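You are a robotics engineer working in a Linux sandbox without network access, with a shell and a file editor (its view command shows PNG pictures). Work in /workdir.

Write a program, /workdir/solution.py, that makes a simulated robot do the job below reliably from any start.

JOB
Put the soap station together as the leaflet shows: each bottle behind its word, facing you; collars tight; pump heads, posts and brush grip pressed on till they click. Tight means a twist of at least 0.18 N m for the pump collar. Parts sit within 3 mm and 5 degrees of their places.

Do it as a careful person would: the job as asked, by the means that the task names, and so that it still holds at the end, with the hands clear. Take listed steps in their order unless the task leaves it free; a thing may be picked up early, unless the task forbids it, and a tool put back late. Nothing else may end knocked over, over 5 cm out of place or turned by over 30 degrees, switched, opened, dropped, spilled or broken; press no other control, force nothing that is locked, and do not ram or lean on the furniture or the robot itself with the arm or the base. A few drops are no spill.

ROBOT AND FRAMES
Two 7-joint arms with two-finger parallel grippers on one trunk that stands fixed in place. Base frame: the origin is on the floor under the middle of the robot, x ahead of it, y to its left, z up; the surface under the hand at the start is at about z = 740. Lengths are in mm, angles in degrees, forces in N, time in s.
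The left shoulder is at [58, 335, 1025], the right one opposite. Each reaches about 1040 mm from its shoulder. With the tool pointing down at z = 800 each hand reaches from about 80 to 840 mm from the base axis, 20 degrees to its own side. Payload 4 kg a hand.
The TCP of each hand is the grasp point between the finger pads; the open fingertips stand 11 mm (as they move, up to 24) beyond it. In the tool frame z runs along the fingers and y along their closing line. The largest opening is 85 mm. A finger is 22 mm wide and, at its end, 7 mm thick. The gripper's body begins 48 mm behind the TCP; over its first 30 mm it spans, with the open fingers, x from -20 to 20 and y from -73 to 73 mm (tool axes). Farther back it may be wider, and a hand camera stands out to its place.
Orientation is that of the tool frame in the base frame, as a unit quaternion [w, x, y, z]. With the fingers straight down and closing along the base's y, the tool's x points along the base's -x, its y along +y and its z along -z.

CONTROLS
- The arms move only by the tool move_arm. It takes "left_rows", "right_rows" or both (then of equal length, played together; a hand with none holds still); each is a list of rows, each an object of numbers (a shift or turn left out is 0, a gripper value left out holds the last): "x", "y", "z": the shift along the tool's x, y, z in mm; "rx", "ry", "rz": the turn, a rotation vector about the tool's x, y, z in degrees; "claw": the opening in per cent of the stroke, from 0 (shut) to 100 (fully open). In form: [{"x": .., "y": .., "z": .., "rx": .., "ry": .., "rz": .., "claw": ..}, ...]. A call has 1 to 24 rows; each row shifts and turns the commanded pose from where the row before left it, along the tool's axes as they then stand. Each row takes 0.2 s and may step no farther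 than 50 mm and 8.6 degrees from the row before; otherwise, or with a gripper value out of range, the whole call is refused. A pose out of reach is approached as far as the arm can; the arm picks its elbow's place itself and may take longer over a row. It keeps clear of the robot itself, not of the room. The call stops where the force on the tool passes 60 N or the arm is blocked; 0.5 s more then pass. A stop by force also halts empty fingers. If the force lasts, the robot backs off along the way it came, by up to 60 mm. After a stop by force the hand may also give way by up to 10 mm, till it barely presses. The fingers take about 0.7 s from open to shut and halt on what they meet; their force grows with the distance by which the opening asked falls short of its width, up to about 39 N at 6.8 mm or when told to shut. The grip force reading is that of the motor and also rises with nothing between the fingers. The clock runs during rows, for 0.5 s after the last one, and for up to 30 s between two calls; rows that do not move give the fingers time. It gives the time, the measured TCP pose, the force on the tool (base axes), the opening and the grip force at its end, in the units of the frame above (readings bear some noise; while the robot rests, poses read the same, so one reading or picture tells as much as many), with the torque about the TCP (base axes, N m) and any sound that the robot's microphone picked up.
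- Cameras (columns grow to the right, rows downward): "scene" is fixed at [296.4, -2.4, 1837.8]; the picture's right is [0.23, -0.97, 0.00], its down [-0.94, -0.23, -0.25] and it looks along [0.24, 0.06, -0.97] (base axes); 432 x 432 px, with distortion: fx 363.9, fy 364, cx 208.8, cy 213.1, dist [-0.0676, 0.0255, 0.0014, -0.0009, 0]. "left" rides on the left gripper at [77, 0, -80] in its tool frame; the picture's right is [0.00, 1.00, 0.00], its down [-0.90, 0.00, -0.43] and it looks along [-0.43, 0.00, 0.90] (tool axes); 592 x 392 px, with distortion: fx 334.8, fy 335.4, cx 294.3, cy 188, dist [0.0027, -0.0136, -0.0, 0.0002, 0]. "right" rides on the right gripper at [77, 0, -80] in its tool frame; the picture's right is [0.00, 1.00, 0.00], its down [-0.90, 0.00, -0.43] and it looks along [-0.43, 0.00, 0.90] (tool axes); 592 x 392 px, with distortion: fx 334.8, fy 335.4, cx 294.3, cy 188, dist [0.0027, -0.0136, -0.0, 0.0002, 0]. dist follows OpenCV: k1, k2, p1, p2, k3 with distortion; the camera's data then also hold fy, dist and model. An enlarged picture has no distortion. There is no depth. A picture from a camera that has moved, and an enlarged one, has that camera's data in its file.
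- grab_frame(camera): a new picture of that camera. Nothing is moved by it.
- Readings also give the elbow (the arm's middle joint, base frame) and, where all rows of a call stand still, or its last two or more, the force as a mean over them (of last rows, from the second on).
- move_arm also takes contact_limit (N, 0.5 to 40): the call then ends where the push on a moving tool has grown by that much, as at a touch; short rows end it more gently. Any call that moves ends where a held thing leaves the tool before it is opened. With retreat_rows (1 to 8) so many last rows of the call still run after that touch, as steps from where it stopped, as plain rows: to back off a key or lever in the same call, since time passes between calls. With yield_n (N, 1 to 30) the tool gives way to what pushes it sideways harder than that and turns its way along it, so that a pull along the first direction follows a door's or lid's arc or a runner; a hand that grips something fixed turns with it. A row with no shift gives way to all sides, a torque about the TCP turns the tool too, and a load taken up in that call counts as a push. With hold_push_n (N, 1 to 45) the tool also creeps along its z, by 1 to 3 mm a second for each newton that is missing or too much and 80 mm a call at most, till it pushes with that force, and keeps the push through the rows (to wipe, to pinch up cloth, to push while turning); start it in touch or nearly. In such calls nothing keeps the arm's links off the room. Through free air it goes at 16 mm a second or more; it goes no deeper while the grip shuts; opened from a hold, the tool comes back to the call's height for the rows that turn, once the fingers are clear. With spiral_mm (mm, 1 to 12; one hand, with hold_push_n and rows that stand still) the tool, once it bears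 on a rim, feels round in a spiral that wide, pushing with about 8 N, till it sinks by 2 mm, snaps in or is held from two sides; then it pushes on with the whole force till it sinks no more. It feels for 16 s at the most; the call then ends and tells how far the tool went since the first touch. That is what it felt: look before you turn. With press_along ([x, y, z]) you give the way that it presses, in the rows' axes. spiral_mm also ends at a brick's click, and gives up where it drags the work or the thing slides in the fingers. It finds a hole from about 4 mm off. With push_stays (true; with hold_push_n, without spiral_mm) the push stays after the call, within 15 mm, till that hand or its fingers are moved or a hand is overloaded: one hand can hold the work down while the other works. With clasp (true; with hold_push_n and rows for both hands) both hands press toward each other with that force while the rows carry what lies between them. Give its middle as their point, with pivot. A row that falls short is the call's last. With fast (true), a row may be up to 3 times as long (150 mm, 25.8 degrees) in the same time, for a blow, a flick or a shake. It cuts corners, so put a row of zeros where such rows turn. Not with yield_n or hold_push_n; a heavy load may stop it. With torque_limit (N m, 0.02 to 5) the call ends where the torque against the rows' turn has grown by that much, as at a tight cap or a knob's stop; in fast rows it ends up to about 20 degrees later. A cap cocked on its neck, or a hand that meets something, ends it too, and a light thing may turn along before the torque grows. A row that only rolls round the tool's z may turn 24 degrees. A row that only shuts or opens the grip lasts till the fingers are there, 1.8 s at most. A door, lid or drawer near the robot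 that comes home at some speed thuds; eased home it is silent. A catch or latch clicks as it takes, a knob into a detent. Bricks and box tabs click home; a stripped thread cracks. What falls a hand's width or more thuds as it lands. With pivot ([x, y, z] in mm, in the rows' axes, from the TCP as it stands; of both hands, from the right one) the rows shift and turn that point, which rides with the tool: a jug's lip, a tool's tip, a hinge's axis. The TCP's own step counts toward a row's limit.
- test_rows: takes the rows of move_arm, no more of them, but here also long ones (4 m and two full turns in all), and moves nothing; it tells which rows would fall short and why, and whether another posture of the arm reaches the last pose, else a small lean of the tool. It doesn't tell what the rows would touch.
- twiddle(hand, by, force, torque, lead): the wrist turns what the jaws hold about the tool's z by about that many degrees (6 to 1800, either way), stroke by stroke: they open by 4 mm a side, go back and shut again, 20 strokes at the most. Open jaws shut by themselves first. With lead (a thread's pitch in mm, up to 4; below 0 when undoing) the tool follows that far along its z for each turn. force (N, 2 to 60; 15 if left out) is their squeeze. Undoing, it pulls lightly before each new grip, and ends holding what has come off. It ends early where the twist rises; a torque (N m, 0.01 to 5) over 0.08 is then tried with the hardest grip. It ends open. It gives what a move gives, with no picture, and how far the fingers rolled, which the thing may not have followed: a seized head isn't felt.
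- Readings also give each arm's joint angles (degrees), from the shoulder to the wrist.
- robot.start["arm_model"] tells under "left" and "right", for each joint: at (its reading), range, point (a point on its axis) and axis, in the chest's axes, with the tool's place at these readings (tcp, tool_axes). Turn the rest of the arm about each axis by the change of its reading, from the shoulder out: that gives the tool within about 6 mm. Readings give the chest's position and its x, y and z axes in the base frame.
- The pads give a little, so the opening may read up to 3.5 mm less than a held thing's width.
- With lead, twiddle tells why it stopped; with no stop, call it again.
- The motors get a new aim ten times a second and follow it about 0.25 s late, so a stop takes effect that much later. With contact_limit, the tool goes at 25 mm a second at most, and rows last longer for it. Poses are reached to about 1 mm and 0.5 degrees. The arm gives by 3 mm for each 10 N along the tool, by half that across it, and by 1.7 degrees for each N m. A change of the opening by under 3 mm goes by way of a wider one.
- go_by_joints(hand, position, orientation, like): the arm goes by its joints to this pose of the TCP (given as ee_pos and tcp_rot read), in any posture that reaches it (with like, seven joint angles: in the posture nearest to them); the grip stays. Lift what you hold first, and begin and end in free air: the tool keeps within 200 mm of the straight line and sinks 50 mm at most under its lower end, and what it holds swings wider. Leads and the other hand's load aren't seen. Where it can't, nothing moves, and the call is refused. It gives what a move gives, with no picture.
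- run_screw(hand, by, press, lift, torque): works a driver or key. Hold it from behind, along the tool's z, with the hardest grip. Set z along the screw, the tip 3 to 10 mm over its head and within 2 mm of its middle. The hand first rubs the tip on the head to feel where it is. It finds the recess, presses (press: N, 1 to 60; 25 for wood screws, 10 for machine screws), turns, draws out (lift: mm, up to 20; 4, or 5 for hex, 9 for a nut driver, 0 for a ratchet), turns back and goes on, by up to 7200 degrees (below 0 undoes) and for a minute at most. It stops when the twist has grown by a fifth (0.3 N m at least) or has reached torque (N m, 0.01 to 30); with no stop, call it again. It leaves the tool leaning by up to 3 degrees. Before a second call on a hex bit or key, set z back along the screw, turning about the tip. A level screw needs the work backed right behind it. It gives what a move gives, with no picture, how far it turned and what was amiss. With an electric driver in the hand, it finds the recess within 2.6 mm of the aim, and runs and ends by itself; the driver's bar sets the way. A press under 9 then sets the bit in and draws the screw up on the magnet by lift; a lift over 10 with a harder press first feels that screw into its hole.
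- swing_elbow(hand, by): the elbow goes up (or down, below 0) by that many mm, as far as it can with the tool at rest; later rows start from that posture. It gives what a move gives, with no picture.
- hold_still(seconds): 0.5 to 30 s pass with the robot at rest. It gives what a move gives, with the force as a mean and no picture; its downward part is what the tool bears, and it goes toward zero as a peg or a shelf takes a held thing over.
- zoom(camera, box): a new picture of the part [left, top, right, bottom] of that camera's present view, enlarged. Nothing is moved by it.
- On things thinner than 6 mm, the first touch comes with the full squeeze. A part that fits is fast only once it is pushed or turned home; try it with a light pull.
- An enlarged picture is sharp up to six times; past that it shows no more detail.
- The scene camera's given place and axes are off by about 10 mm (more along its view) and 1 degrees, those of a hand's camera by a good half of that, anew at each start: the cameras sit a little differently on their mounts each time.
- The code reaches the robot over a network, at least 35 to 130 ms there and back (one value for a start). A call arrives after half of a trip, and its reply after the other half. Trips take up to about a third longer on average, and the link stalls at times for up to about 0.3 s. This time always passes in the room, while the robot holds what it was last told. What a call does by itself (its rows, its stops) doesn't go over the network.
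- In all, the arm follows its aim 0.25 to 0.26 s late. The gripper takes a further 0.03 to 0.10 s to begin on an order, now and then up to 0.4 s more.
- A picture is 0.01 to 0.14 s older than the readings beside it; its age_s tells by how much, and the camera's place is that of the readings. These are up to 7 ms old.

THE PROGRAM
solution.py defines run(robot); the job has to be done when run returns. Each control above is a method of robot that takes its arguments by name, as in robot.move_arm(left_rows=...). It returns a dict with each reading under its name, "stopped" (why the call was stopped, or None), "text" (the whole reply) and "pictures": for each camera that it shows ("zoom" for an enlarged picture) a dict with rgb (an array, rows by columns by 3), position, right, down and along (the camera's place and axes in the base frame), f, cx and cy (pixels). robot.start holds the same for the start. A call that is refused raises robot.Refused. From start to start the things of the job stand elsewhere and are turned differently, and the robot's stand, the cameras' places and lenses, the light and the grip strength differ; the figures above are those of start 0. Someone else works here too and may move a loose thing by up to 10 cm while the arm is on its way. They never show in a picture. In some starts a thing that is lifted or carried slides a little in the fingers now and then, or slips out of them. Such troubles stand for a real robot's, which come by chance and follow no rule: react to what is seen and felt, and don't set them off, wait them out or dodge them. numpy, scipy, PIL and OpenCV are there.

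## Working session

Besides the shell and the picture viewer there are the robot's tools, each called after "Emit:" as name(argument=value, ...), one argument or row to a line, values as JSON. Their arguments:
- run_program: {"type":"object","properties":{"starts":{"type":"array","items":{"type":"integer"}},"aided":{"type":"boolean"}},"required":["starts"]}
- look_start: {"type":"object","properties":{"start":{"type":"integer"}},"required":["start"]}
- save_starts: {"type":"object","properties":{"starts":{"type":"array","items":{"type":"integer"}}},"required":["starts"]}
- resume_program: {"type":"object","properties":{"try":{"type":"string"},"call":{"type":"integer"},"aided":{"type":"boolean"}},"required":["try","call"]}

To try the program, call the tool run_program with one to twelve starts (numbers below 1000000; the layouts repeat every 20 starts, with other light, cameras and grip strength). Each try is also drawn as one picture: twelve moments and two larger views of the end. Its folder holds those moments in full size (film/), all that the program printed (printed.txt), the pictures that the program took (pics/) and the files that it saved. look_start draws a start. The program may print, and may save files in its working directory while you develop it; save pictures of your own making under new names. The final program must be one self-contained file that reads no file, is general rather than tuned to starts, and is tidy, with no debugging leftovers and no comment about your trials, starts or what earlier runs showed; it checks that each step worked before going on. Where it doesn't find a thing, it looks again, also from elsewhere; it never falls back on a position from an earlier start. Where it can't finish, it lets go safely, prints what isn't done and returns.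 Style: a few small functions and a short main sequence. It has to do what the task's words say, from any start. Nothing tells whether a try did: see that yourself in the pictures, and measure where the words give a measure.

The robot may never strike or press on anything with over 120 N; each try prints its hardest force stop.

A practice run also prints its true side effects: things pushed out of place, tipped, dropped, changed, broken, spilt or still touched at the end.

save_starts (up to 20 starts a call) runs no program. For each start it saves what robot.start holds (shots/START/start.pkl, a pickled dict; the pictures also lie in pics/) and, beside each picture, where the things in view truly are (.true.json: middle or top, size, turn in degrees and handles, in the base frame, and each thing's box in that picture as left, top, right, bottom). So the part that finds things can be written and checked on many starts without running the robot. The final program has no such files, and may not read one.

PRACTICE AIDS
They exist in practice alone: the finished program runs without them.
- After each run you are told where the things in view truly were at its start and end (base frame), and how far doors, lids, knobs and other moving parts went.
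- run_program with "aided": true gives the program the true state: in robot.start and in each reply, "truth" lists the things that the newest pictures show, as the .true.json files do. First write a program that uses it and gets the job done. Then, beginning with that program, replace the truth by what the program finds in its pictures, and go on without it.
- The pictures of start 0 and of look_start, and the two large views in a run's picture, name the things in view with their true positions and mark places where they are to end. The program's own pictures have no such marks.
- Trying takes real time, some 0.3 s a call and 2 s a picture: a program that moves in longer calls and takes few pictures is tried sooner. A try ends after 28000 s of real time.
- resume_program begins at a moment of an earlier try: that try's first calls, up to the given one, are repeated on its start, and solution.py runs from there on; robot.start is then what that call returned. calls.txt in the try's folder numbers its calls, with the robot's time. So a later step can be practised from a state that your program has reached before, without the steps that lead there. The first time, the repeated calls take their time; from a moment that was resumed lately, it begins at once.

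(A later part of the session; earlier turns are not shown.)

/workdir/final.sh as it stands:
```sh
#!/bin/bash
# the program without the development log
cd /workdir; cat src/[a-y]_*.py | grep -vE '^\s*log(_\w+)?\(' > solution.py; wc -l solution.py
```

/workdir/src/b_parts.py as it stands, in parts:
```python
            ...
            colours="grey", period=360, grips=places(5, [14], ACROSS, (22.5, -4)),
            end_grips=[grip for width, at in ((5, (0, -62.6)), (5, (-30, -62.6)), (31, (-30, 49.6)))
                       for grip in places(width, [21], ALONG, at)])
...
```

```bash
cd /workdir && cat src/g_plan.py src/h_job.py
```

```text
# ---------------------------------------------------------------- choosing grasps

SPARE_TAKING, SPARE_CRAMPED, SPARE_LEAVING = 16, 7, 10


class Carry:
    """A way to move a thing to a goal.

    hold is the tool's pose in the thing's frame, width the thing's width there, opening that of the coming fingers.
    """

    def __init__(self, arm, thing, hold, width, opening, goal):
        self.arm, self.thing, self.hold, self.width, self.opening, self.goal = arm, thing, hold, width, opening, goal


def fingertips_above(T, height, opening=40):
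    """The tool's pose, raised if need be till its fingertips are at that height."""
    corners = [(side, 0, fingertip(opening)) for side in (-11, 11)]
    return raised(T, max(0, height - apply(T, corners)[:, 2].min()))


def hover(T, thing):
    return fingertips_above(T, thing.skin[:, 2].max() + 12)


def slant(T):
    """How far the tool leans from straight down; endless if the fingers close far off a level."""
    return round(180 - lean_of(T)) if abs(T[2, 1]) < 0.35 else np.inf


def pinches(T, width, thing):
    """Tell if both pads, and nothing else of the hand, meet the thing as the fingers shut to that width."""
    pad = np.array(list(itertools.product(range(-7, 8, 2), [width / 2], fingertip(width) - np.arange(1, 24, 2))))
    return (all(thing.distance(apply(T, pad * (1, side, 1))).min() < min(1, width / 14) for side in (1, -1))
            and all(Thing(hand(width + spare), T).gap([thing]) > 0.5 for spare in (SPARE_TAKING, 4)))


@functools.lru_cache(None)
def holds(kind, up, steepest, cramped):
    """The tool's poses in a thing's frame, each with the width, that grip it while that direction of it is up."""
    thing = Thing(kind, nudge(np.r_[0, 0, 0, Rotation.align_vectors([(0, 0, 1)], [up])[0].as_rotvec(degrees=True)]))
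    grips = kind.grips + kind.spare_grips * (not thing.upright) + kind.end_grips * cramped
    foot, found = thing.skin[:, 2].min(), []
    for (width, place), tilt in itertools.product(grips, range(-180, 180, 15)):
        along, across = np.cos(np.radians(tilt)), np.sin(np.radians(tilt))
        rise = max(6 * along, -20 * along) + 11 * abs(across) + 2 * across ** 2
        T = thing.T @ place @ pose((0, 0, rise), pitch=180 + tilt) @ pose((0, 0, 6 - fingertip(width)))
        T = fingertips_above(T, foot + 2, width)
        if slant(T) <= steepest and pinches(T, width, thing):
            found.append((inv(thing.T) @ T, width))
    return found


def alike(kind, goal):
    """All the poses in which the thing is as good as at the goal."""
    goals = [goal @ pose(yaw=yaw) for yaw in range(0, 360, 360 if kind.worded else kind.period or 20)]
    return goals + [T @ pose((0, 0, kind.height), pitch=180) for T in goals if kind is DIVIDER]


def ways_to_carry(bench, thing, goals, steepest=62, lifted=True, cramped=False):
    """The ways to take the thing to one of the goals, each with its cost and the tool's poses above both ends."""
    top, spare, known = bench.top(thing), SPARE_CRAMPED if cramped else SPARE_TAKING, {}

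    def cramp(T, opening, *but):
        key = opening, *T.round(2).flat
        if key not in known:
            open_hand = Thing(hand(opening), T)
            gap = open_hand.gap(bench.things(thing, *but)) if open_hand.skin[:, 2].min() > TABLE + 1 else 0
            known[key] = (4 / gap) ** 2 if gap > 1.5 else np.inf
        return known[key]

    up = tuple(thing.T[2, :3].round(3))
    for (hold, width), arm in itertools.product(holds(thing.kind, up, steepest, cramped), bench.arms):
        start = thing.T @ hold
        if arm.strain(start) == np.inf or cramp(start, width + spare) == np.inf:
            continue
        lever = cramped * norm(apply(hold, (0, 0, fingertip(width))) - thing.kind.middle)
        for goal in goals:
            end = goal @ hold
            high = [raised(T, top + (max(hold[2, 3], 24) if lifted else 24) - T[2, 3]) for T in (start, end)]
            cost = sum(arm.strain(T) for T in (start, end, *high)) / 2 if slant(end) <= steepest else np.inf
            if cost < np.inf and cramp(end, width + SPARE_LEAVING, *thing.riders) < np.inf:
                cost += cramp(start, width + spare) + cramp(end, width + SPARE_LEAVING, *thing.riders) + lever / 15
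                cost += (slant(start) ** 2 + slant(end) ** 2) / 1800 + abs(arm.wind(start) - arm.wind(end)) / 600
                yield cost + 0.1 * (arm is not bench.active), Carry(arm, thing, hold, width, width + spare, goal), high


def plan(bench, things, goals, steepest=62, lifted=True, cramped=False):
    """The best way to carry one of the things that an arm can really follow, or None if there is none."""
    ways = [way for thing in things for way in ways_to_carry(bench, thing, goals, steepest, lifted, cramped)]
    ways.sort(key=lambda way: way[0])
    for arm in dict.fromkeys(carry.arm for _, carry, _ in ways):
        bench.use(arm)
        for _, carry, high in [way for way in ways if way[1].arm is arm][:8]:
            start, end = carry.thing.T @ carry.hold, carry.goal @ carry.hold
            route = bench.route(arm, start)
            if arm.can_follow([route[0], route[-1], start, *([*high, end] if lifted else [end, high[1]])]):
                log("PLAN", kind_name(carry.thing.kind), arm.side, _, "tilts", slant(start), slant(end), "winds", arm.wind(start), arm.wind(end), "to", end[:3, 3], lean_of(carry.goal))
                return carry
    return None


def much_the_same(T, other):
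    return norm(step_of(inv(other) @ T) / np.repeat((50, 20), 3)) < 1


def free_places(bench, thing, rest, near, keep_off):
    """For a few free spots of the table, the nearest first: the poses in which the thing may rest there."""
    points = np.c_[bench.spots.real, bench.spots.imag, np.full(len(bench.spots), TABLE + 4)]
    room = clearance(points, [*bench.things(thing), *keep_off], 200)
    spots = bench.spots[room > norm(apply(rest, thing.kind.skin)[:, :2], axis=1).max() + 25]
    for _ in range(6):
        if len(spots):
            spot = spots[abs(spots - near[:2, 3] @ (1, 1j)).argmin()]
            poses = [pose((spot.real, spot.imag, 0), yaw_of(near) + turn) @ rest for turn in range(0, 360, 30)]
            yield [T for T in poses if not any(much_the_same(T, end) for end in bench.dead_ends)]
            spots = spots[abs(spots - spot) > 60]


def let_go(kind, T):
    """A thing as it ends up on the table when let go in this pose: from a slight lean it rights itself."""
    return Thing(kind, pose((*T[:2, 3], TABLE), yaw_of(T)) if lean_of(T) < 30 else T)


def plan_aside(bench, thing, near, keep_off=(), onward=(), cramped=False):
    """A way to put the thing on a free spot from which it can be carried to one of the onward poses, or None.

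    It gets its best rest if that can be done; else the next one, at a spot from which a better one can be reached.
    """
    bench.dead_ends.append(thing.T)
    useful = []
    for rest in thing.kind.rests:
        onward = list(useful) or onward
        for goals in free_places(bench, thing, thing.kind.resting(*rest), near, keep_off):
            goals = [T for T in goals if not onward or any(ways_to_carry(bench, let_go(thing.kind, T), onward))]
            useful += goals
            carry = plan(bench, [thing], goals, cramped=cramped)
            if carry:
                return carry
    return None


def plan_retreat(bench, part):
    """Where a hand can slide the base to get it away from a part on the table, or None if that is of no use."""
    base, ways = bench.base, []
    fixtures = [thing for thing in bench.things(base, part, *base.riders) if thing in bench.fixed or thing.kind.holder]
    before = clearance(part.skin, [Thing(FOOTPRINT, base.T)], 50)
    for far, way in itertools.product((20, 45, 70), range(0, 360, 30)):
        ground = Thing(FOOTPRINT, base.T @ pose(yaw=way) @ pose((far, 0, 0), -way))
        after = clearance(part.skin, [ground], 50)
        gain = after.mean() - before.mean() - far / 10
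        fits = bench.spots.real.min() + 40 < ground.T[0, 3] < 690 and ground.gap(fixtures) > 4
        if fits and gain > 4 and after.min() > before.min() - 1 and part.skin[:, 2].min() < TABLE + 6:
            ways.append((gain - 10 * (ground.gap(set(bench.loose) - {part}) < 8), ground.T))
    ways.sort(key=lambda way: -way[0])
    return next((T for _, T in ways if any(ways_to_carry(bench, base, [T], 62, False, bool(base.riders)))), None)


def plan_turn(bench):
    """Where the base is to be turned round, where it is to stand then, and the ground that it covers on the way."""
    start, yaw = bench.base.T[:3, 3], yaw_of(bench.base.T)
    skins = [(thing.skin, 100 if thing in bench.fixed or thing.kind.holder else 1)
             for thing in bench.things(bench.base)]
    ways = []
    for shift in itertools.product(range(-200, 1, 20), range(-80, 81, 20), [0]):
        pivot, home = start + shift, start + np.multiply(shift, min(1, 40 / max(1, norm(shift))))
        ground = [Thing(TURNING_CIRCLE, pose(pivot))]
        ground += [Thing(FOOTPRINT, T) for T in (pose((pivot + start) / 2, yaw), pose(home, -90))]
        cost = sum(weight for skin, weight in skins if clearance(skin, ground).min() < 8)
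        ways.append((cost + norm(shift) / 100 + 100 * (home[0] > 690), pivot, home, ground))
    cost, pivot, home, ground = min(ways, key=lambda way: way[0])
    log("turn", cost, pivot - start)
    if cost >= 100:
        raise Unfinished("there is no room to turn the base")
    return pivot, home, ground


# ---------------------------------------------------------------- handling

def refit(bench, thing, view):
    """Correct a resting thing's place from a close view."""
    seen, turns = Thing(thing.kind, thing.T), bool(thing.kind.period) or not thing.upright
    share = fit(seen, [view], bench.things(thing), 10, (4, 4, 0, 0, 0, 3 * turns))
    log_fit("refit", seen, share)
    if share < 0.3:
        raise Lost(thing)
    if not np.isnan(share):
        thing.shift(seen.T)


def take(bench, carry):
    """Look at the thing from close by, and shut the fingers on it."""
    arm, thing = carry.arm, carry.thing
    bench.use(arm)
    bench.travel(arm, hover(thing.T @ carry.hold, thing), opening=carry.opening)
    refit(bench, thing, arm.look())
    grasp = thing.T @ carry.hold
    if not arm.settle(raised(hover(grasp, thing), -6)) or arm.move(grasp, 8, contact_limit=6)["stopped"]:
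        arm.move(hover(grasp, thing), 15)
        raise Lost(thing)
    arm.grip(0)
    if abs(arm.opening - carry.width) > 3.5:
        release(arm, thing)
        raise Lost(thing)
    miss = step_of(inv(arm.T) @ grasp)[:3] * (1, 0, 1)
    arm.load, arm.width, arm.held, arm.origin = thing, carry.width, pose(miss) @ inv(carry.hold), thing.T
    arm.sight = arm.look()


def release(arm, thing):
    arm.load = None
    arm.grip(arm.opening + SPARE_LEAVING + 0.5)
    arm.move(hover(arm.aim, thing), 20)


def seen_in_hand(view, kind, guess, reach=3, freedom=(0.5,) * 6):
    """How well the view shows a thing near a guessed pose in the tool frame, and the pose there that fits."""
    seen = Thing(kind, view.tool @ guess)
    share = fit(seen, [view], (), reach, freedom, frame=view.tool)
    return np.nan_to_num(share), inv(view.tool) @ seen.T


def allow_for_slide(arm, view):
    """Note the load's new pose in the fingers, if the view clearly shows it elsewhere than the earlier one did."""
    kind, down, freedom = arm.load.kind, -arm.T[2, :3], (2, 0.5, 2, 0.5, 2, 1.5)
    before = seen_in_hand(arm.sight, kind, arm.held, 5, freedom)[1]
    then, now = (seen_in_hand(each, kind, before)[0] for each in (arm.sight, view))
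    log_fit("hand", Thing(kind, view.tool @ before), now)
    log("   held", float(then), float(now))
    if now > then - 0.15:
        return
    slides = [pose(depth * down + (side, 0, 0)) for depth in range(0, 28, 4) for side in (-5, 0, 5)]
    slides += [pose(2 * down, pitch=pitch) for pitch in (-10, -5, 5, 10)]
    share, after = max((seen_in_hand(view, kind, slide @ before, 8, freedom) for slide in slides),
                       key=lambda way: way[0] - abs(step_of(way[1] @ inv(before))) @ np.repeat((0.004, 0.01), 3))
    gain, loss = share - now, then - seen_in_hand(arm.sight, kind, after)[0]
    log("   slide", step_of(after @ inv(before)), float(gain), float(loss))
    if gain > 0.15 and loss > 0.1 and norm(after[:3, 3] - before[:3, 3]) > 2.2:
        log("SLID")
        arm.held, arm.sight = after @ inv(before) @ arm.held, view


def bring(bench, arm, goal):
    """Carry the load to just above the goal, and return the view from there."""
    bench.travel(arm, raised(goal, arm.load.kind.entry + 24) @ inv(arm.held))
    view = arm.look()
    allow_for_slide(arm, view)
    return view


def feel_in(arm, goal, click=False):
    """Let the load down into its place; tell if it went in, or clicked if it has to.

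    Where it bears on a rim, it is lifted a little and tried at the likeliest spot not yet ruled out.
    """
    spots = np.add.outer(np.arange(-20, 21), 1j * np.arange(-20, 21)).ravel() / 4
    odds, aim, heights, clicks = np.exp(-abs(spots) ** 2 / 8), goal, [], arm.clicks
    entry, force, pace = arm.load.kind.entry, 3.5, 2
    if not arm.settle(raised(goal, entry + 22) @ inv(arm.held)):
        return False
    for attempt in range(16):
        arm.move(raised(aim, -3 - force / 2) @ inv(arm.held), pace, contact_limit=force)
        check_hold(arm)
        x, y, high = arm.load.T[:3, 3] - goal[:3, 3]
        log("   touch", attempt, np.array([x, y, high]))
        stuck = high > min(heights, default=np.inf) - 1.5
        heights.append(high)
        inside = high < max(entry - 1.5, heights[0] - 2)
        if arm.clicks > clicks if click else -4 < high < (5.5 if stuck else 3):
            return True
        if high < -4:
            return False
        if stuck:
            odds *= 1 - 0.9 * np.exp(-abs(spots - complex(x, y)) ** 2 / 1.2)
            aim = pose((spots[odds.argmax()].real, spots[odds.argmax()].imag, 0)) @ goal
            arm.move(raised(aim, high + 2) @ inv(arm.held), 15)
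        elif inside:
            odds *= np.exp(-abs(spots - complex(x, y)) ** 2 / 8)
        force, pace = (min(22, 14 + attempt if inside else 5 + 1.5 * attempt), 2) if click else (7 if inside else 4, 1)
    return inside and not click


def set_down(bench, arm, goal):
    thing = arm.load
    bring(bench, arm, goal)
    feel_in(arm, goal)
    thing.T = goal
    release(arm, thing)


def put_aside(bench, carry):
    if not carry:
        raise Unfinished("I find no way to take a part and put it down anew")
    take(bench, carry)
    set_down(bench, carry.arm, carry.goal)
    find_again(bench, carry.thing)


def seat_pose(bench, seat):
    """The pose of a seat, and the thing that bears it: the base, or the part at the foot of the same stack."""
    goal = bench.base.T @ pose(seat)
    for part in bench.mounted:
        if norm(part.T[:2, 3] - goal[:2, 3]) < 8:
            goal[:2, 3] = part.T[:2, 3]
            return goal, part
    return goal, bench.base


def sits(bench, arm, thing):
    """Tell if the thing shows where it was put, from where the hand is or else from two more sides."""
    views = [arm.look()]
    for winds in ((), (80, 230)):
        views += bench.views_of(arm, thing.T[:3, 3], winds, 280)
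        seen = Thing(thing.kind, thing.T)
        share = fit(seen, views, bench.things(thing), 8, (2, 2, 2, 2, 2, 3))
        off = step_of(inv(thing.T) @ seen.T)
        log_fit("seated", seen, share)
        log("   off its seat", off)
        if share > 0.4 and norm(off[:3]) < 4 and norm(off[3:5]) < 5:
            return True
    return False


def put_on(bench, carry, seat):
    """Bring the part to its seat, press it home and see that it stays there."""
    arm, thing = carry.arm, carry.thing
    goal, bearer = seat_pose(bench, seat)
    take(bench, carry)
    view = bring(bench, arm, carry.goal)
    try:
        refit(bench, bearer, view)
    except Lost:
        raise Lost(bench.base) from None
    goal = seat_pose(bench, seat)[0] @ inv(goal) @ carry.goal
    if not feel_in(arm, goal, thing.kind.click):
        raise Lost(thing)
    release(arm, thing)
    thing.T = goal
    if not (thing.kind.click or sits(bench, arm, thing)):
        raise Lost(thing)
    if thing.kind.worded:
        read_word(bench, thing, [])
        if not much_the_same(thing.T, goal):
            raise Lost(thing)


# ---------------------------------------------------------------- the steps

def persist(bench, step, *details):
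    """Repeat a step till it tells that it is done, and look for whatever goes missing meanwhile."""
    for _ in range(12):
        try:
            put_back(bench)
            while bench.missing:
                find_again(bench, bench.missing.pop())
            if step(bench, *details):
                return
        except Lost as lost:
            log("LOST", kind_name(lost.thing.kind))
            bench.missing.add(bench.base if lost.thing in bench.mounted else lost.thing)
    raise Unfinished("it didn't work in several tries")


def put_back(bench):
    """Return whatever a hand holds to where it was taken."""
    for arm in bench.arms:
        if arm.load:
            set_down(bench, arm, arm.origin)


def clear(bench, ground, *but):
    """Put a part aside that stands on this ground; tell if none is left."""
    for thing in bench.loose:
        if thing not in but and not thing.kind.holder and clearance(thing.skin, ground).min() < 8:
            put_aside(bench, plan_aside(bench, thing, thing.T, keep_off=ground))
            return False
    return True


def shift_to(bench, thing, goal, lift, within):
    """Move and turn a thing where it stands, lifting it barely or not at all; tell if it is at the goal."""
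    if abs(step_of(inv(goal) @ thing.T)).max() < within:
        return True
    carry = plan(bench, [thing], [goal], lifted=False, cramped=bool(thing.riders))
    if not carry:
        raise Unfinished("I can't reach a part to shift it")
    take(bench, carry)
    arm = carry.arm
    for T in (thing.T, goal):
        stopped = arm.move(raised(T, lift) @ inv(arm.held), 20)["stopped"]
        check_hold(arm)
        if stopped:
            break
    arm.move(raised(arm.aim, -lift), 8)
    release(arm, thing)
    thing.shift(pose((*thing.T[:2, 3], goal[2, 3]), yaw_of(thing.T)))
    refit(bench, thing, arm.look())
    return False


def turn_base(bench, pivot, home):
    """Make the next move of three: slide the base to the pivot, turn it there, slide it home; tell if it is home."""
    base, yaw = bench.base, yaw_of(bench.base.T)
    if abs(wrap(yaw + 90)) < 10:
        return shift_to(bench, base, pose(home, -90), 6, 4)
    if shift_to(bench, base, pose(pivot, yaw), 6, 4):
        shift_to(bench, base, pose(pivot, -90), 6, 4)
    return False


def face_base(bench):
    """Have the words on the base face the robot."""
    if abs(wrap(yaw_of(bench.base.T) + 90)) > 12:
        pivot, home, ground = plan_turn(bench)
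        persist(bench, clear, ground)
        persist(bench, turn_base, pivot, home)


def make_room(bench, part):
    """Put a neighbour of the part aside, or else slide the base away from it; tell if anything could be done."""
    surroundings = Thing(Shape(disc(part.kind.span + 40, 0, 99)), pose((*part.skin.mean(0)[:2], TABLE)))
    if not clear(bench, [surroundings], part):
        return True
    retreat = plan_retreat(bench, part)
    if retreat is not None and clear(bench, [Thing(FOOTPRINT, retreat)], part):
        shift_to(bench, bench.base, retreat, 0, 4)
    return retreat is not None


def mount(bench, kind, seat):
    """Put a part of this kind on its seat. One that no hand can bring in one go is put down anew, or given room."""
    parts = [thing for thing in bench.loose if thing.kind is kind]
    goals = alike(kind, seat_pose(bench, seat)[0])
    carry = plan(bench, [thing for thing in parts if thing.upright or kind.holder], goals)
    if carry:
        put_on(bench, carry, seat)
        bench.loose.remove(carry.thing)
        bench.mounted.append(carry.thing)
        return True
    near = pose((430, goals[0][1, 3] / 2, TABLE))
    carry = plan_aside(bench, parts[0], near, onward=goals)
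    if carry or not make_room(bench, parts[0]):
        put_aside(bench, carry or plan_aside(bench, parts[0], near, onward=goals, cramped=True))
    return False


def tighten(bench, collar):
    """Screw the collar down with an upright hand; tell if the twist rose to that of a tight collar."""
    carry = plan(bench, [collar], [collar.T], steepest=0, lifted=False)
    if not carry:
        raise Unfinished("I can't reach the collar to turn it")
    take(bench, carry)
    arm = carry.arm
    arm.move(raised(arm.aim, -4), 2, contact_limit=3)
    arm.load = None
    reply = arm.note(arm.robot.twiddle(hand=arm.side, by=1080, lead=3, torque=0.3))
    tight = "torque asked for" in reply["text"]
    collar.T = raised(collar.T, -5 * tight)
    arm.move(hover(arm.T, collar), 20)
    return tight


def point_spout(bench, head):
    """Turn the pump head till its spout points to the front; tell if it does."""
    arm, turns = bench.active, np.arange(-60, 60.1, 0.5)
    front = Thing(HEAD, pose(head.T[:3, 3], yaw_of(bench.base.T)))
    marks = spout_marks(front, arm.look(), turns)
    if marks.max() < 0.25 or abs(turns[marks.argmax()]) > 2:
        marks += sum(spout_marks(front, view, turns) for view in bench.views_of(arm, head.T[:3, 3], (80, 230), 280))
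    log("spout", float(turns[marks.argmax()]), float(marks.max()))
    if marks.max() < 0.25:
        raise Lost(head)
    head.T = front.T @ pose(yaw=turns[marks.argmax()])
    return shift_to(bench, head, front.T, 0, 2.5)


def assemble(bench, todo):
    """Take the leaflet's steps in their order, striking each off the list when it is done."""
    survey(bench)
    face_base(bench)
    while todo:
        _, kind, seat = todo[0]
        log("STEP", _)
        persist(bench, mount, kind, seat)
        if kind is COLLAR:
            persist(bench, tighten, bench.mounted[-1])
        if kind is HEAD:
            persist(bench, point_spout, bench.mounted[-1])
        todo.pop(0)


def withdraw(bench):
    """Put down whatever is held and bring both hands clear."""
    try:
        put_back(bench)
        for arm in bench.arms:
            bench.park(arm)
    except Exception as trouble:
        print(f"Not done: bringing the hands clear ({trouble}).")


def run(robot):
    bench, todo = Bench(robot), list(STEPS)
    try:
        assemble(bench, todo)
    except Exception as trouble:
        log(__import__("traceback").format_exc())
        print(f"Not done: {', '.join(name for name, _, _ in todo)} ({trouble}).")
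    withdraw(bench)
```

```bash
cd /workdir && cat src/e_arm.py src/f_bench.py
```

```text
# ---------------------------------------------------------------- moving

def poses_between(start, goal, turn, pace, swing):
    """Poses from start to goal, turning by turn about the vertical and easing in and out."""
    shift = goal[:3, 3] - start[:3, 3]
    lean = step_of(inv(start) @ pose(yaw=-turn) @ goal)[3:]
    count = int(max(norm(shift) / pace, (abs(turn) + norm(lean)) / swing) + 2)
    speed = np.minimum(np.minimum(np.arange(count) + 1, count - np.arange(count)), 2)
    poses = []
    for share in np.cumsum(speed) / speed.sum():
        poses.append(pose(yaw=share * turn) @ start @ nudge(np.r_[0, 0, 0, share * lean]))
        poses[-1][:3, 3] = start[:3, 3] + share * shift
    return poses


def bent(poses, bend):
    """The poses of a straight way on a curve whose middle lies off that way by bend, in parts of its length."""
    gone = norm(np.array(poses)[:, :2, 3] - poses[0][:2, 3], axis=1)
    return [pose((*4 * way * (1 - way / max(gone[-1], 1)) * np.array(bend), 0)) @ T for way, T in zip(gone, poses)]


def thinned(poses, pace):
    """As few of the poses as keep each step within pace and 8 degrees."""
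    kept = poses[:1]
    for T, following in zip(poses[1:], poses[2:]):
        step = step_of(inv(kept[-1]) @ following)
        if norm(step[:3]) > pace or norm(step[3:]) > 8:
            kept.append(T)
    return kept + poses[-1:]


def rows_through(poses):
    steps = [step_of(inv(start) @ end).tolist() for start, end in zip(poses, poses[1:])]
    return [dict(zip(("x", "y", "z", "rx", "ry", "rz"), step)) for step in steps]


class Arm:
    """One arm with its hand and camera.

    T is the measured pose of the TCP and aim the commanded one. load is the thing in the fingers, width its width
    there, held its pose in the tool frame, sight a view that shows it held so, and origin the pose it was taken in.
    """

    def __init__(self, robot, side):
        self.robot, self.side, self.sign = robot, side, 1 if side == "left" else -1
        self.shoulder = np.add(robot.start["chest position"], robot.start["arm_model"][side]["point"][1])
        self.camera_error, self.bias, self.mounts, self.mount = np.eye(4), np.zeros(3), [], None
        self.load, self.width, self.held, self.sight, self.origin, self.clicks = None, 0, np.eye(4), None, None, 0
        self.note(robot.start)

    def note(self, reply):
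        w, x, y, z = reply[self.side + "_tcp_rot"]
        self.T = self.aim = pose(reply[self.side + "_ee_pos"] + self.bias)
        self.T[:3, :3] = Rotation.from_quat([x, y, z, w]).as_matrix()
        self.clicks += "snap" in reply.get("text", "")
        self.opening, self.joints = reply[self.side + "_grip_width"], reply[self.side + "_joint angles"]
        if self.load:
            self.load.shift(self.T @ self.held)
        log_reply(self, reply)
        return reply

    def bearing(self, at):
        return np.degrees(np.arctan2(at[1] - self.shoulder[1], at[0] - self.shoulder[0]))

    def wind(self, T):
        """The tool's yaw counted from the way the arm points; the last joint stands at about 160 less this."""
        return (self.sign * (yaw_of(T) - self.bearing(T[:3, 3])) + 20) % 360 - 20

    def downward(self, at, wind):
        return pose(at, self.bearing(at) + self.sign * wind, 180)

    def strain(self, T):
        """How near the pose is to the ends of the arm's reach and of its last joint."""
        reach, wind = norm(apply(T, (0, 0, -310)) - self.shoulder), self.wind(T)
        if not (280 < reach < 725 and 10 <= wind <= 300):
            return np.inf
        return ((reach - 500) / 225) ** 6 + ((wind - 155) / 145) ** 6

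    def vantage(self, target, wind, distance):
        """A pose from which the camera shows the target, leaning no more than the arm's reach asks for."""
        upright = self.downward(target, wind) @ pose((0.34 * distance - 77, 0, 80 - 0.94 * distance))
        hub = pose(target, self.bearing(target))
        poses = {lean: hub @ pose(pitch=lean) @ inv(hub) @ upright for lean in range(-40, 21, 4)}
        return poses[min(poses, key=lambda lean: min(self.strain(poses[lean]), 9) + (lean / 30) ** 2)]

    def path(self, start, goal, pace=45, swing=8.0):
        """Poses from start to goal on which the load goes straight, turning the way that the last joint allows."""
        wind = self.wind(start)
        if start is self.aim:
            wind += 360 * round((160 - self.joints[6] - wind) / 360)
        turn = self.sign * (self.wind(goal) - wind) + self.bearing(goal[:3, 3]) - self.bearing(start[:3, 3])
        if abs(wrap(turn)) < 10 and norm(goal[:2, 3] - start[:2, 3]) < 30:
            turn = wrap(turn)
        hub = pose(self.held[:3, 3] * (self.load is not None and self.load.kind is BASE))
        return [T @ inv(hub) for T in poses_between(start @ hub, goal @ hub, turn, pace, swing)]

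    def can_follow(self, waypoints):
        poses = [self.aim]
        for start, goal in zip([self.aim, *waypoints], waypoints):
            poses += self.path(start, goal, 1e4, 100)[:-1] * int(norm(goal[:2, 3] - start[:2, 3]) > 1) + [goal]
        reply = self.robot.test_rows(**{self.side + "_rows": rows_through(poses)[:24]})
        log("test", self.side, len(poses), reply["text"][:300])
        return self.side + " hand would fall short" not in reply["text"]

    def play(self, rows, **options):
        for first in range(0, len(rows), 24):
            reply = self.note(self.robot.move_arm(**{self.side + "_rows": rows[first:first + 24]}, **options))
            if reply["stopped"] or "out of reach" in reply["text"]:
                return reply, False
        return reply, True

    def move(self, goal, pace=45, opening=None, **options):
        """Go straight to the goal. The reply tells if something stopped the hand."""
        poses = self.path(self.aim, goal, pace, min(8, pace / 4))
        return self.follow(poses, opening, 0.5 if pace <= 15 else 0.1, **options)

    def follow(self, poses, opening=None, trust=0.1, **options):
        """Go through the poses. trust is the share of the miss at the end that is taken to last."""
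        rows, goal = rows_through([self.aim, *poses]), poses[-1]
        if opening is not None:
            rows[0]["claw"] = min(100.0, opening / 0.85)
        reply, arrived = self.play(rows, **options)
        log("   move", goal[:3, 3], "err", step_of(inv(goal) @ self.T))
        if arrived:
            self.aim = goal @ nudge(step_of(inv(goal) @ self.T).clip(-2, 2) * trust)
        return reply

    def settle(self, goal):
        """Go to a goal close by as exactly as the arm can; tell if it is in reach."""
        for _ in range(4):
            self.move(goal, 15)
            if norm(self.T[:2, 3] - goal[:2, 3]) < 0.8:
                break
        return norm(self.T[:3, 3] - goal[:3, 3]) < 5

    def grip(self, opening):
        aim = self.aim
        self.play([{"claw": min(100.0, opening / 0.85)}])
        self.aim = aim

    def unwind(self, goal):
        """Go to the goal by the joints, into the posture with the elbow up and out."""
        like = [-self.sign * self.bearing(goal[:3, 3]) - 30, 25, -45, 90, 20, 75, 160 - self.wind(goal)]
        x, y, z, w = Rotation.from_matrix(goal[:3, :3]).as_quat().tolist()
        self.note(self.robot.go_by_joints(hand=self.side, position=goal[:3, 3].tolist(), orientation=[w, x, y, z],
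                                          like=[float(angle) for angle in like]))

    def look(self):
        """A new view. The camera's place, which is told more exactly than the TCP's, corrects the latter."""
        picture = self.robot.grab_frame(camera=self.side)["pictures"][self.side]
        if self.mount is None:
            self.mounts.append(inv(self.T) @ camera_pose(picture))
        else:
            shift = (camera_pose(picture) @ inv(self.mount))[:3, 3] - self.T[:3, 3]
            self.bias, self.T, self.aim = self.bias + shift, pose(shift) @ self.T, pose(shift) @ self.aim
            if self.load:
                self.load.shift(self.T @ self.held)
        log_picture(self, picture)
        return View(picture, self)

    def magnify(self, view, at):
        """An enlarged view of what the present one shows round a point."""
        middle = view.project(at).clip(70, np.subtract(view.free.shape[::-1], 70))
        picture = self.robot.zoom(camera=self.side, box=[int(edge) for edge in (*(middle - 70), *(middle + 70))])
        log_picture(self, picture["pictures"]["zoom"])
        return View(picture["pictures"]["zoom"], self)


# ---------------------------------------------------------------- what is where

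BOUNDS = (160, -720), (940, 720)
LOOSE = [TEAL, WHITE, GRATE, RAIL, BRUSH, GRIP, COLLAR, COLLAR, HEAD, HEAD, DIVIDER, INSERT, INSERT, POST, POST]


class Bench:
    """The two arms and all that is known to stand on the table.

    spots are points well within the table's edges, and dead_ends the poses from which a part had to be put down anew.
    """

    def __init__(self, robot):
        self.arms = [Arm(robot, "left"), Arm(robot, "right")]
        self.base, self.loose, self.mounted, self.fixed, self.spots = None, [], [], [], []
        self.active, self.missing, self.dead_ends = None, set(), []

    def things(self, *but):
        return [thing for thing in [self.base, *self.loose, *self.mounted, *self.fixed] if thing and thing not in but]

    def top(self, *but):
        """The height at which a hand or its load passes over all but the leaflet."""
        tops = [thing.skin[:, 2].max() for thing in self.things(*but) if thing.kind is not LEAFLET]
        return max([TABLE + 130, *tops]) + 18

    def nearest_arm(self, thing):
        return min(self.arms, key=lambda arm: norm(arm.shoulder - thing.T[:3, 3]))

    def use(self, arm):
        """Make room for the arm by parking the other one, and undo a posture with the elbow turned over or sunk."""
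        if self.active not in (None, arm):
            self.park(self.active)
        self.active = arm
        if not -5 < arm.joints[1] < 85:
            self.park(arm)
            arm.unwind(arm.T)

    def park(self, arm):
        self.travel(arm, arm.downward((390, arm.sign * 570, 1050), np.clip(arm.wind(arm.T), 60, 250)))

    def route(self, arm, goal):
        """Poses from above the hand to above the goal. A load stays low, and goes round things rather than over."""
        body = np.concatenate([hand(40).skin, *([apply(arm.held, arm.load.kind.skin)] if arm.load else [])])
        if self.missing or not arm.load:
            terrain = Terrain(self.things(arm.load), self.top(arm.load) - 18)
            return terrain.skim([arm.aim, *arm.path(arm.aim, goal)], body, 0.2)[1]
        terrain, straight = Terrain(self.things(arm.load), TABLE), [arm.aim, *arm.path(arm.aim, goal, 5, 2.5)]
        routes = [terrain.skim(straight, body, 1.8)]
        for bend in itertools.product(np.linspace(-0.6, 0.6, 7), repeat=2):
            cost, poses = terrain.skim(bent(straight, bend), body, 1.8)
            if all(arm.strain(T) < 1 and self.within(T) for T in poses[len(poses) // 4:-len(poses) // 4]):
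                routes.append((cost, poses))
        return thinned(min(routes, key=lambda route: route[0])[1], 30)

    def within(self, T):
        """Tell if the pose lies over the part of the table on which the things stand."""
        return all(span.min() < at < span.max() for span, at in zip((self.spots.real, self.spots.imag), T[:2, 3]))

    def travel(self, arm, goal, opening=None):
        """Go up, across and down to the goal. An arm that can't rise in its present posture takes another."""
        up, *across = self.route(arm, goal)
        pace = 30 if arm.load else 45
        go(arm, arm.path(arm.aim, up, pace), opening)
        if up[2, 3] - arm.T[2, 3] > 15:
            arm.unwind(up)
        go(arm, poses_between(arm.aim, across[0], 0, 45, 8) + across[1:], opening)
        go(arm, arm.path(arm.aim, goal, pace), opening)

    def views_of(self, arm, target, winds, distance=430):
        self.use(arm)
        views = []
        for wind in winds:
            self.travel(arm, arm.vantage(target, wind, distance), opening=85)
            views.append(arm.look())
        return views


class Lost(Exception):
    """A thing is not where it was thought to be."""

    def __init__(self, thing):
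        self.thing = thing


def check_hold(arm):
    if arm.load and arm.opening < arm.width * 0.7 - 1:
        thing, arm.load = arm.load, None
        raise Lost(thing)


def go(arm, poses, opening):
    """Follow the poses through free air, and see that nothing is met or lost on the way.

    The robot may stop for a loss that is already known; the hand then goes on from where it is.
    """
    if abs(step_of(inv(arm.aim) @ poses[-1])).max() > 1:
        stopped = arm.follow(poses, opening)["stopped"]
        check_hold(arm)
        if stopped and "left the tool" in stopped:
            go(arm, poses[np.argmin([norm(step_of(inv(arm.T) @ T)) for T in poses]):], opening)
        elif stopped:
            raise Unfinished("the arm was stopped on its way: " + stopped)


def find_base(views):
    """The base at the mean of its places in the last few views, in which the error of the camera's mount evens out."""
    found = [way for view in views[-4:] for way in Mosaic([view], *BOUNDS).search(BASE, BASE.resting())[:1]]
    score, best = max(found, key=lambda way: way[0], default=(0, None))
    log("base", [round(float(f[0]), 2) for f in found])
    if score < 0.12:
        return None
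    places = [T[:3, 3] for _, T in found if norm(T[:3, 3] - best[:3, 3]) < 80]
    return Thing(BASE, pose(np.mean(places, axis=0), yaw_of(best)))


def calibrate(bench, arm, at, views):
    """Look at the base from all sides, and find from that how the arm's camera sits on its mount."""
    for winds, distance in (((280, 200, 115, 30), 350), ((50, 130, 210, 290), 420)):
        views += bench.views_of(arm, at, winds, distance)
        arm.mount, arm.camera_error = nudge(step_of(np.mean(arm.mounts, axis=0))), np.eye(4)
        base, own = find_base(views), [view for view in views if view.arm is arm]
        if base and [fit(base, own, reach=reach, calibrate=True) for reach in (36, 24, 12, 4)][-1] > 0.6:
            log("calibrate", arm.side, float(fit(base, own, reach=3)), step_of(arm.camera_error), step_of(base.T))
            return
    raise Unfinished("I can't make out the base")


def take_stock(bench, views):
    """Find the base, the parts, their holders and the leaflet in the views; tell if all were found."""
    mosaic = Mosaic(views, *BOUNDS)
    bare, area = mosaic.table()
    things = []
    for kind in [BASE, *LOOSE]:
        found = mosaic.search(kind, kind.resting(level=kind.holder), area)
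        log("found", kind_name(kind), [round(float(f[0]), 2) for f in found[:3]], step_of(found[0][1]) if found else None)
        if not found or found[0][0] < 0.15:
            return False
        things.append(Thing(kind, found[0][1]))
        mosaic.explain(things[-1])
    bench.base, *bench.loose = things
    bench.mounted = bench.base.riders
    bench.fixed = [holder(HOLDER, INSERT, things), holder(BOARD, POST, things), leaflet(mosaic, bare, bench.base)]
    bench.spots = free_spots(mosaic, bare, things)
    shares = [fit(thing, views, bench.things(thing), reach=5) for thing in things]
    log(*[log_fit("survey", thing, share) or "" for thing, share in zip(things, shares)])
    return all(share > 0.4 for share in shares)


def holder(shape, kind, things):
    """The holder under the two things of a kind. Its x axis points toward the divider."""
    divider, *pair = (thing.T[:2, 3] @ (1, 1j) for thing in things if thing.kind in (DIVIDER, kind))
    near, far = sorted(pair, key=lambda at: abs(at - divider))
    return Thing(shape, pose(((near + far).real / 2, (near + far).imag / 2, TABLE), np.angle(near - far, deg=True)))


def leaflet(mosaic, bare, base):
    """The leaflet leans back from the line behind the base beyond which no table shows."""
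    spots = mosaic.spots(np.arange(bare.size))
    cells = np.flatnonzero(abs(spots - base.T[:2, 3] @ (1, 1j) - 210) < 140)
    line, yaws = 1j * np.arange(-230, 231, 10), np.arange(-16, 17, 2)
    scores = []
    for turn in np.exp(1j * np.radians(yaws)):
        before, behind = (bare.take(mosaic.offsets((line + side) * turn)[:, None] + cells, mode="clip")
                          for side in (-3, 3))
        scores.append(np.where(abs(line) < 215, 1, -1) @ (before - behind))
    yaw, cell = np.unravel_index(np.argmax(scores), np.shape(scores))
    log("leaflet", spots[cells[cell]], yaws[yaw], float(np.max(scores) / 43))
    return Thing(LEAFLET, pose((spots[cells[cell]].real, spots[cells[cell]].imag, TABLE), yaws[yaw], 25))


def free_spots(mosaic, bare, things):
    """Spots of bare table that lie among the things, and so well within its edges."""
    among = np.zeros(bare.shape, np.uint8)
    corners = (np.concatenate([thing.skin[:, :2] for thing in things]) - BOUNDS[0]) / mosaic.CELL
    cv2.fillConvexPoly(among, cv2.convexHull(corners.astype(np.int32)), 1)
    spots = mosaic.spots(np.flatnonzero(cv2.erode(among * (bare > 0.3), np.ones((15, 15)))))
    return spots[(spots.real % 10 == 0) & (spots.imag % 10 == 0)]


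def read_word(bench, bottle, views):
    """Turn the bottle's frame so that its front is the face with the word; look at the faces till that shows."""
    faces = [Thing(bottle.kind, bottle.T @ pose(yaw=yaw)) for yaw in (0, 90, 180, 270)]
    arm, others = bench.nearest_arm(bottle), bench.things(bottle)
    marks = np.array([lettering(face, views, others) for face in faces])
    for k in np.argsort(np.isfinite(marks), kind="stable"):
        log("word", kind_name(bottle.kind), marks * 100)
        if (marks > 0.08).sum() == 1:
            break
        wind = np.clip(arm.wind(faces[k].T @ pose(yaw=90)), 25, 285)
        view, = bench.views_of(arm, apply(faces[k].T, (0, -80, 60)), [wind], 260)
        views = [*views, arm.magnify(view, apply(bottle.T, (0, 0, 60)))]
        marks = np.array([lettering(face, views, others) for face in faces])
    bottle.T = faces[np.nan_to_num(marks, nan=0.05).argmax()].T
    log_fit("word", bottle, np.nanmax(marks, initial=0))


def survey(bench):
    """Look at the base and at each half of the table from all sides, and again if something is missing."""
    views = []
    for arm in bench.arms:
        arm.unwind(arm.vantage((560, arm.sign * 260, TABLE), 30, 430))
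        views.append(arm.look())
    bench.park(bench.arms[1])
    for winds in ((155, 30), (280, 200)):
        views += bench.views_of(bench.arms[0], (590, 0, TABLE), winds, 450)
        base = find_base(views)
        if base:
            break
    else:
        raise Unfinished("I don't see the base")
    for arm in bench.arms:
        views += bench.views_of(arm, apply(pose(base.T[:3, 3]), (-50, arm.sign * 320, 0)), (30, 115, 200, 280))
        calibrate(bench, arm, base.T[:3, 3], views)
    for shift in ((-170, 170), (80, 250), (-100, 450), None):
        if take_stock(bench, views):
            break
        if not shift:
            raise Unfinished("I don't see all the parts")
        for arm in bench.arms:
            views += bench.views_of(arm, apply(pose(base.T[:3, 3]), (shift[0], arm.sign * shift[1], 0)), (70, 240), 380)
    for thing in bench.loose:
        if thing.kind.worded:
            read_word(bench, thing, views)


def unexplained(bench, thing, views, within):
    """A mosaic round the thing's last place, without the leaflet and the other parts that still show in theirs."""
    mosaic = Mosaic(views, thing.T[:2, 3] - within, thing.T[:2, 3] + within)
    parts = [part for part in bench.loose + bench.mounted if part not in (thing, *thing.riders)]
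    for part in parts:
        in_place = fit(Thing(part.kind, part.T), views, bench.things(thing, part), 3, STILL) > 0.35
        may_bear_it = part.kind is GRATE and thing.kind.colours != GRATE.colours
        if in_place and not may_bear_it:
            mosaic.explain(part)
    mosaic.explain(next(other for other in bench.fixed if other.kind is LEAFLET))
    return mosaic


def sightings(bench, thing, views, within):
    """The poses near its last place in which the views show the thing, standing or fallen, each with its merit."""
    kind, others = thing.kind, bench.things(thing, *thing.riders)
    mosaic = unexplained(bench, thing, views, within)
    rests = {(*rest, level) for rest in (STANDING, *kind.rests, *kind.propped) for level in (0, 12, 34)}
    found = [way for rest in rests | {(*STANDING, kind.holder)} for way in mosaic.search(kind, kind.resting(*rest))[:2]
             if thing is bench.base or bench.base.distance(apply(way[1], kind.skin)).min() > -5]
    for score, T in [(0.6, thing.T), *sorted(found, key=lambda way: -way[0])[:8]]:
        level, propped, tip = Thing(kind, T), Thing(kind, T), 10 * (lean_of(T) > 30)
        for seen, freedom, doubt in ((level, FLAT, 0), (propped, (20, 20, 10, tip, tip, 10), 0.06)):
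            share = fit(seen, views, others, 8, freedom)
            log_fit(f"again {score:.2f} {doubt}", seen, share)
            if share > 0.5:
                yield share + score / 2 - doubt, seen.T


def find_again(bench, thing):
    """Look for a thing that was moved or dropped, ever farther round where it was last seen."""
    at, views, found = np.r_[thing.T[:2, 3], TABLE], [], []
    for winds, distance, within, enough in (((40, 155, 270), 330, 200, 0.7), ((220, 90), 450, 400, 0.55)):
        views += bench.views_of(bench.nearest_arm(thing), at, winds, distance)
        found += sightings(bench, thing, views, within)
        merit, T = max(found, key=lambda way: way[0], default=(0, None))
        if merit > enough:
            thing.shift(T)
            if thing.kind.worded and thing.upright:
                read_word(bench, thing, views)
            return
    raise Unfinished("I lost sight of a part")
```

```bash
cd /workdir && sed -i 's/((5, (0, -62.6)), (5, (-30, -62.6))/((5, (-16, -62.6)), (5, (-30, -62.6))/' src/b_parts.py && grep -n "62.6" src/b_parts.py && ./final.sh && python dev/lint.py; md5sum solution.py; grep -n "log\b\|log(\|log_\|truth\|open(" solution.py; cp -r src keep/src_038; cp solution.py keep/solution_038.py
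```

```text
51:            end_grips=[grip for width, at in ((5, (-16, -62.6)), (5, (-30, -62.6)), (31, (-30, 49.6)))
1549 solution.py
c83feb16a8f5210d2b335b2ee836ec27  solution.py
365:# Ranges of log(R/G), log(G/B) and log(G), each counted from the table's own colour.
391:        self.image = np.log(cv2.GaussianBlur(rgb, (0, 0), 0.7).clip(0) + 20)
394:        red, green, blue = np.log(cv2.GaussianBlur(rgb, (0, 0), 1).clip(0) + 4).transpose(2, 0, 1)
```

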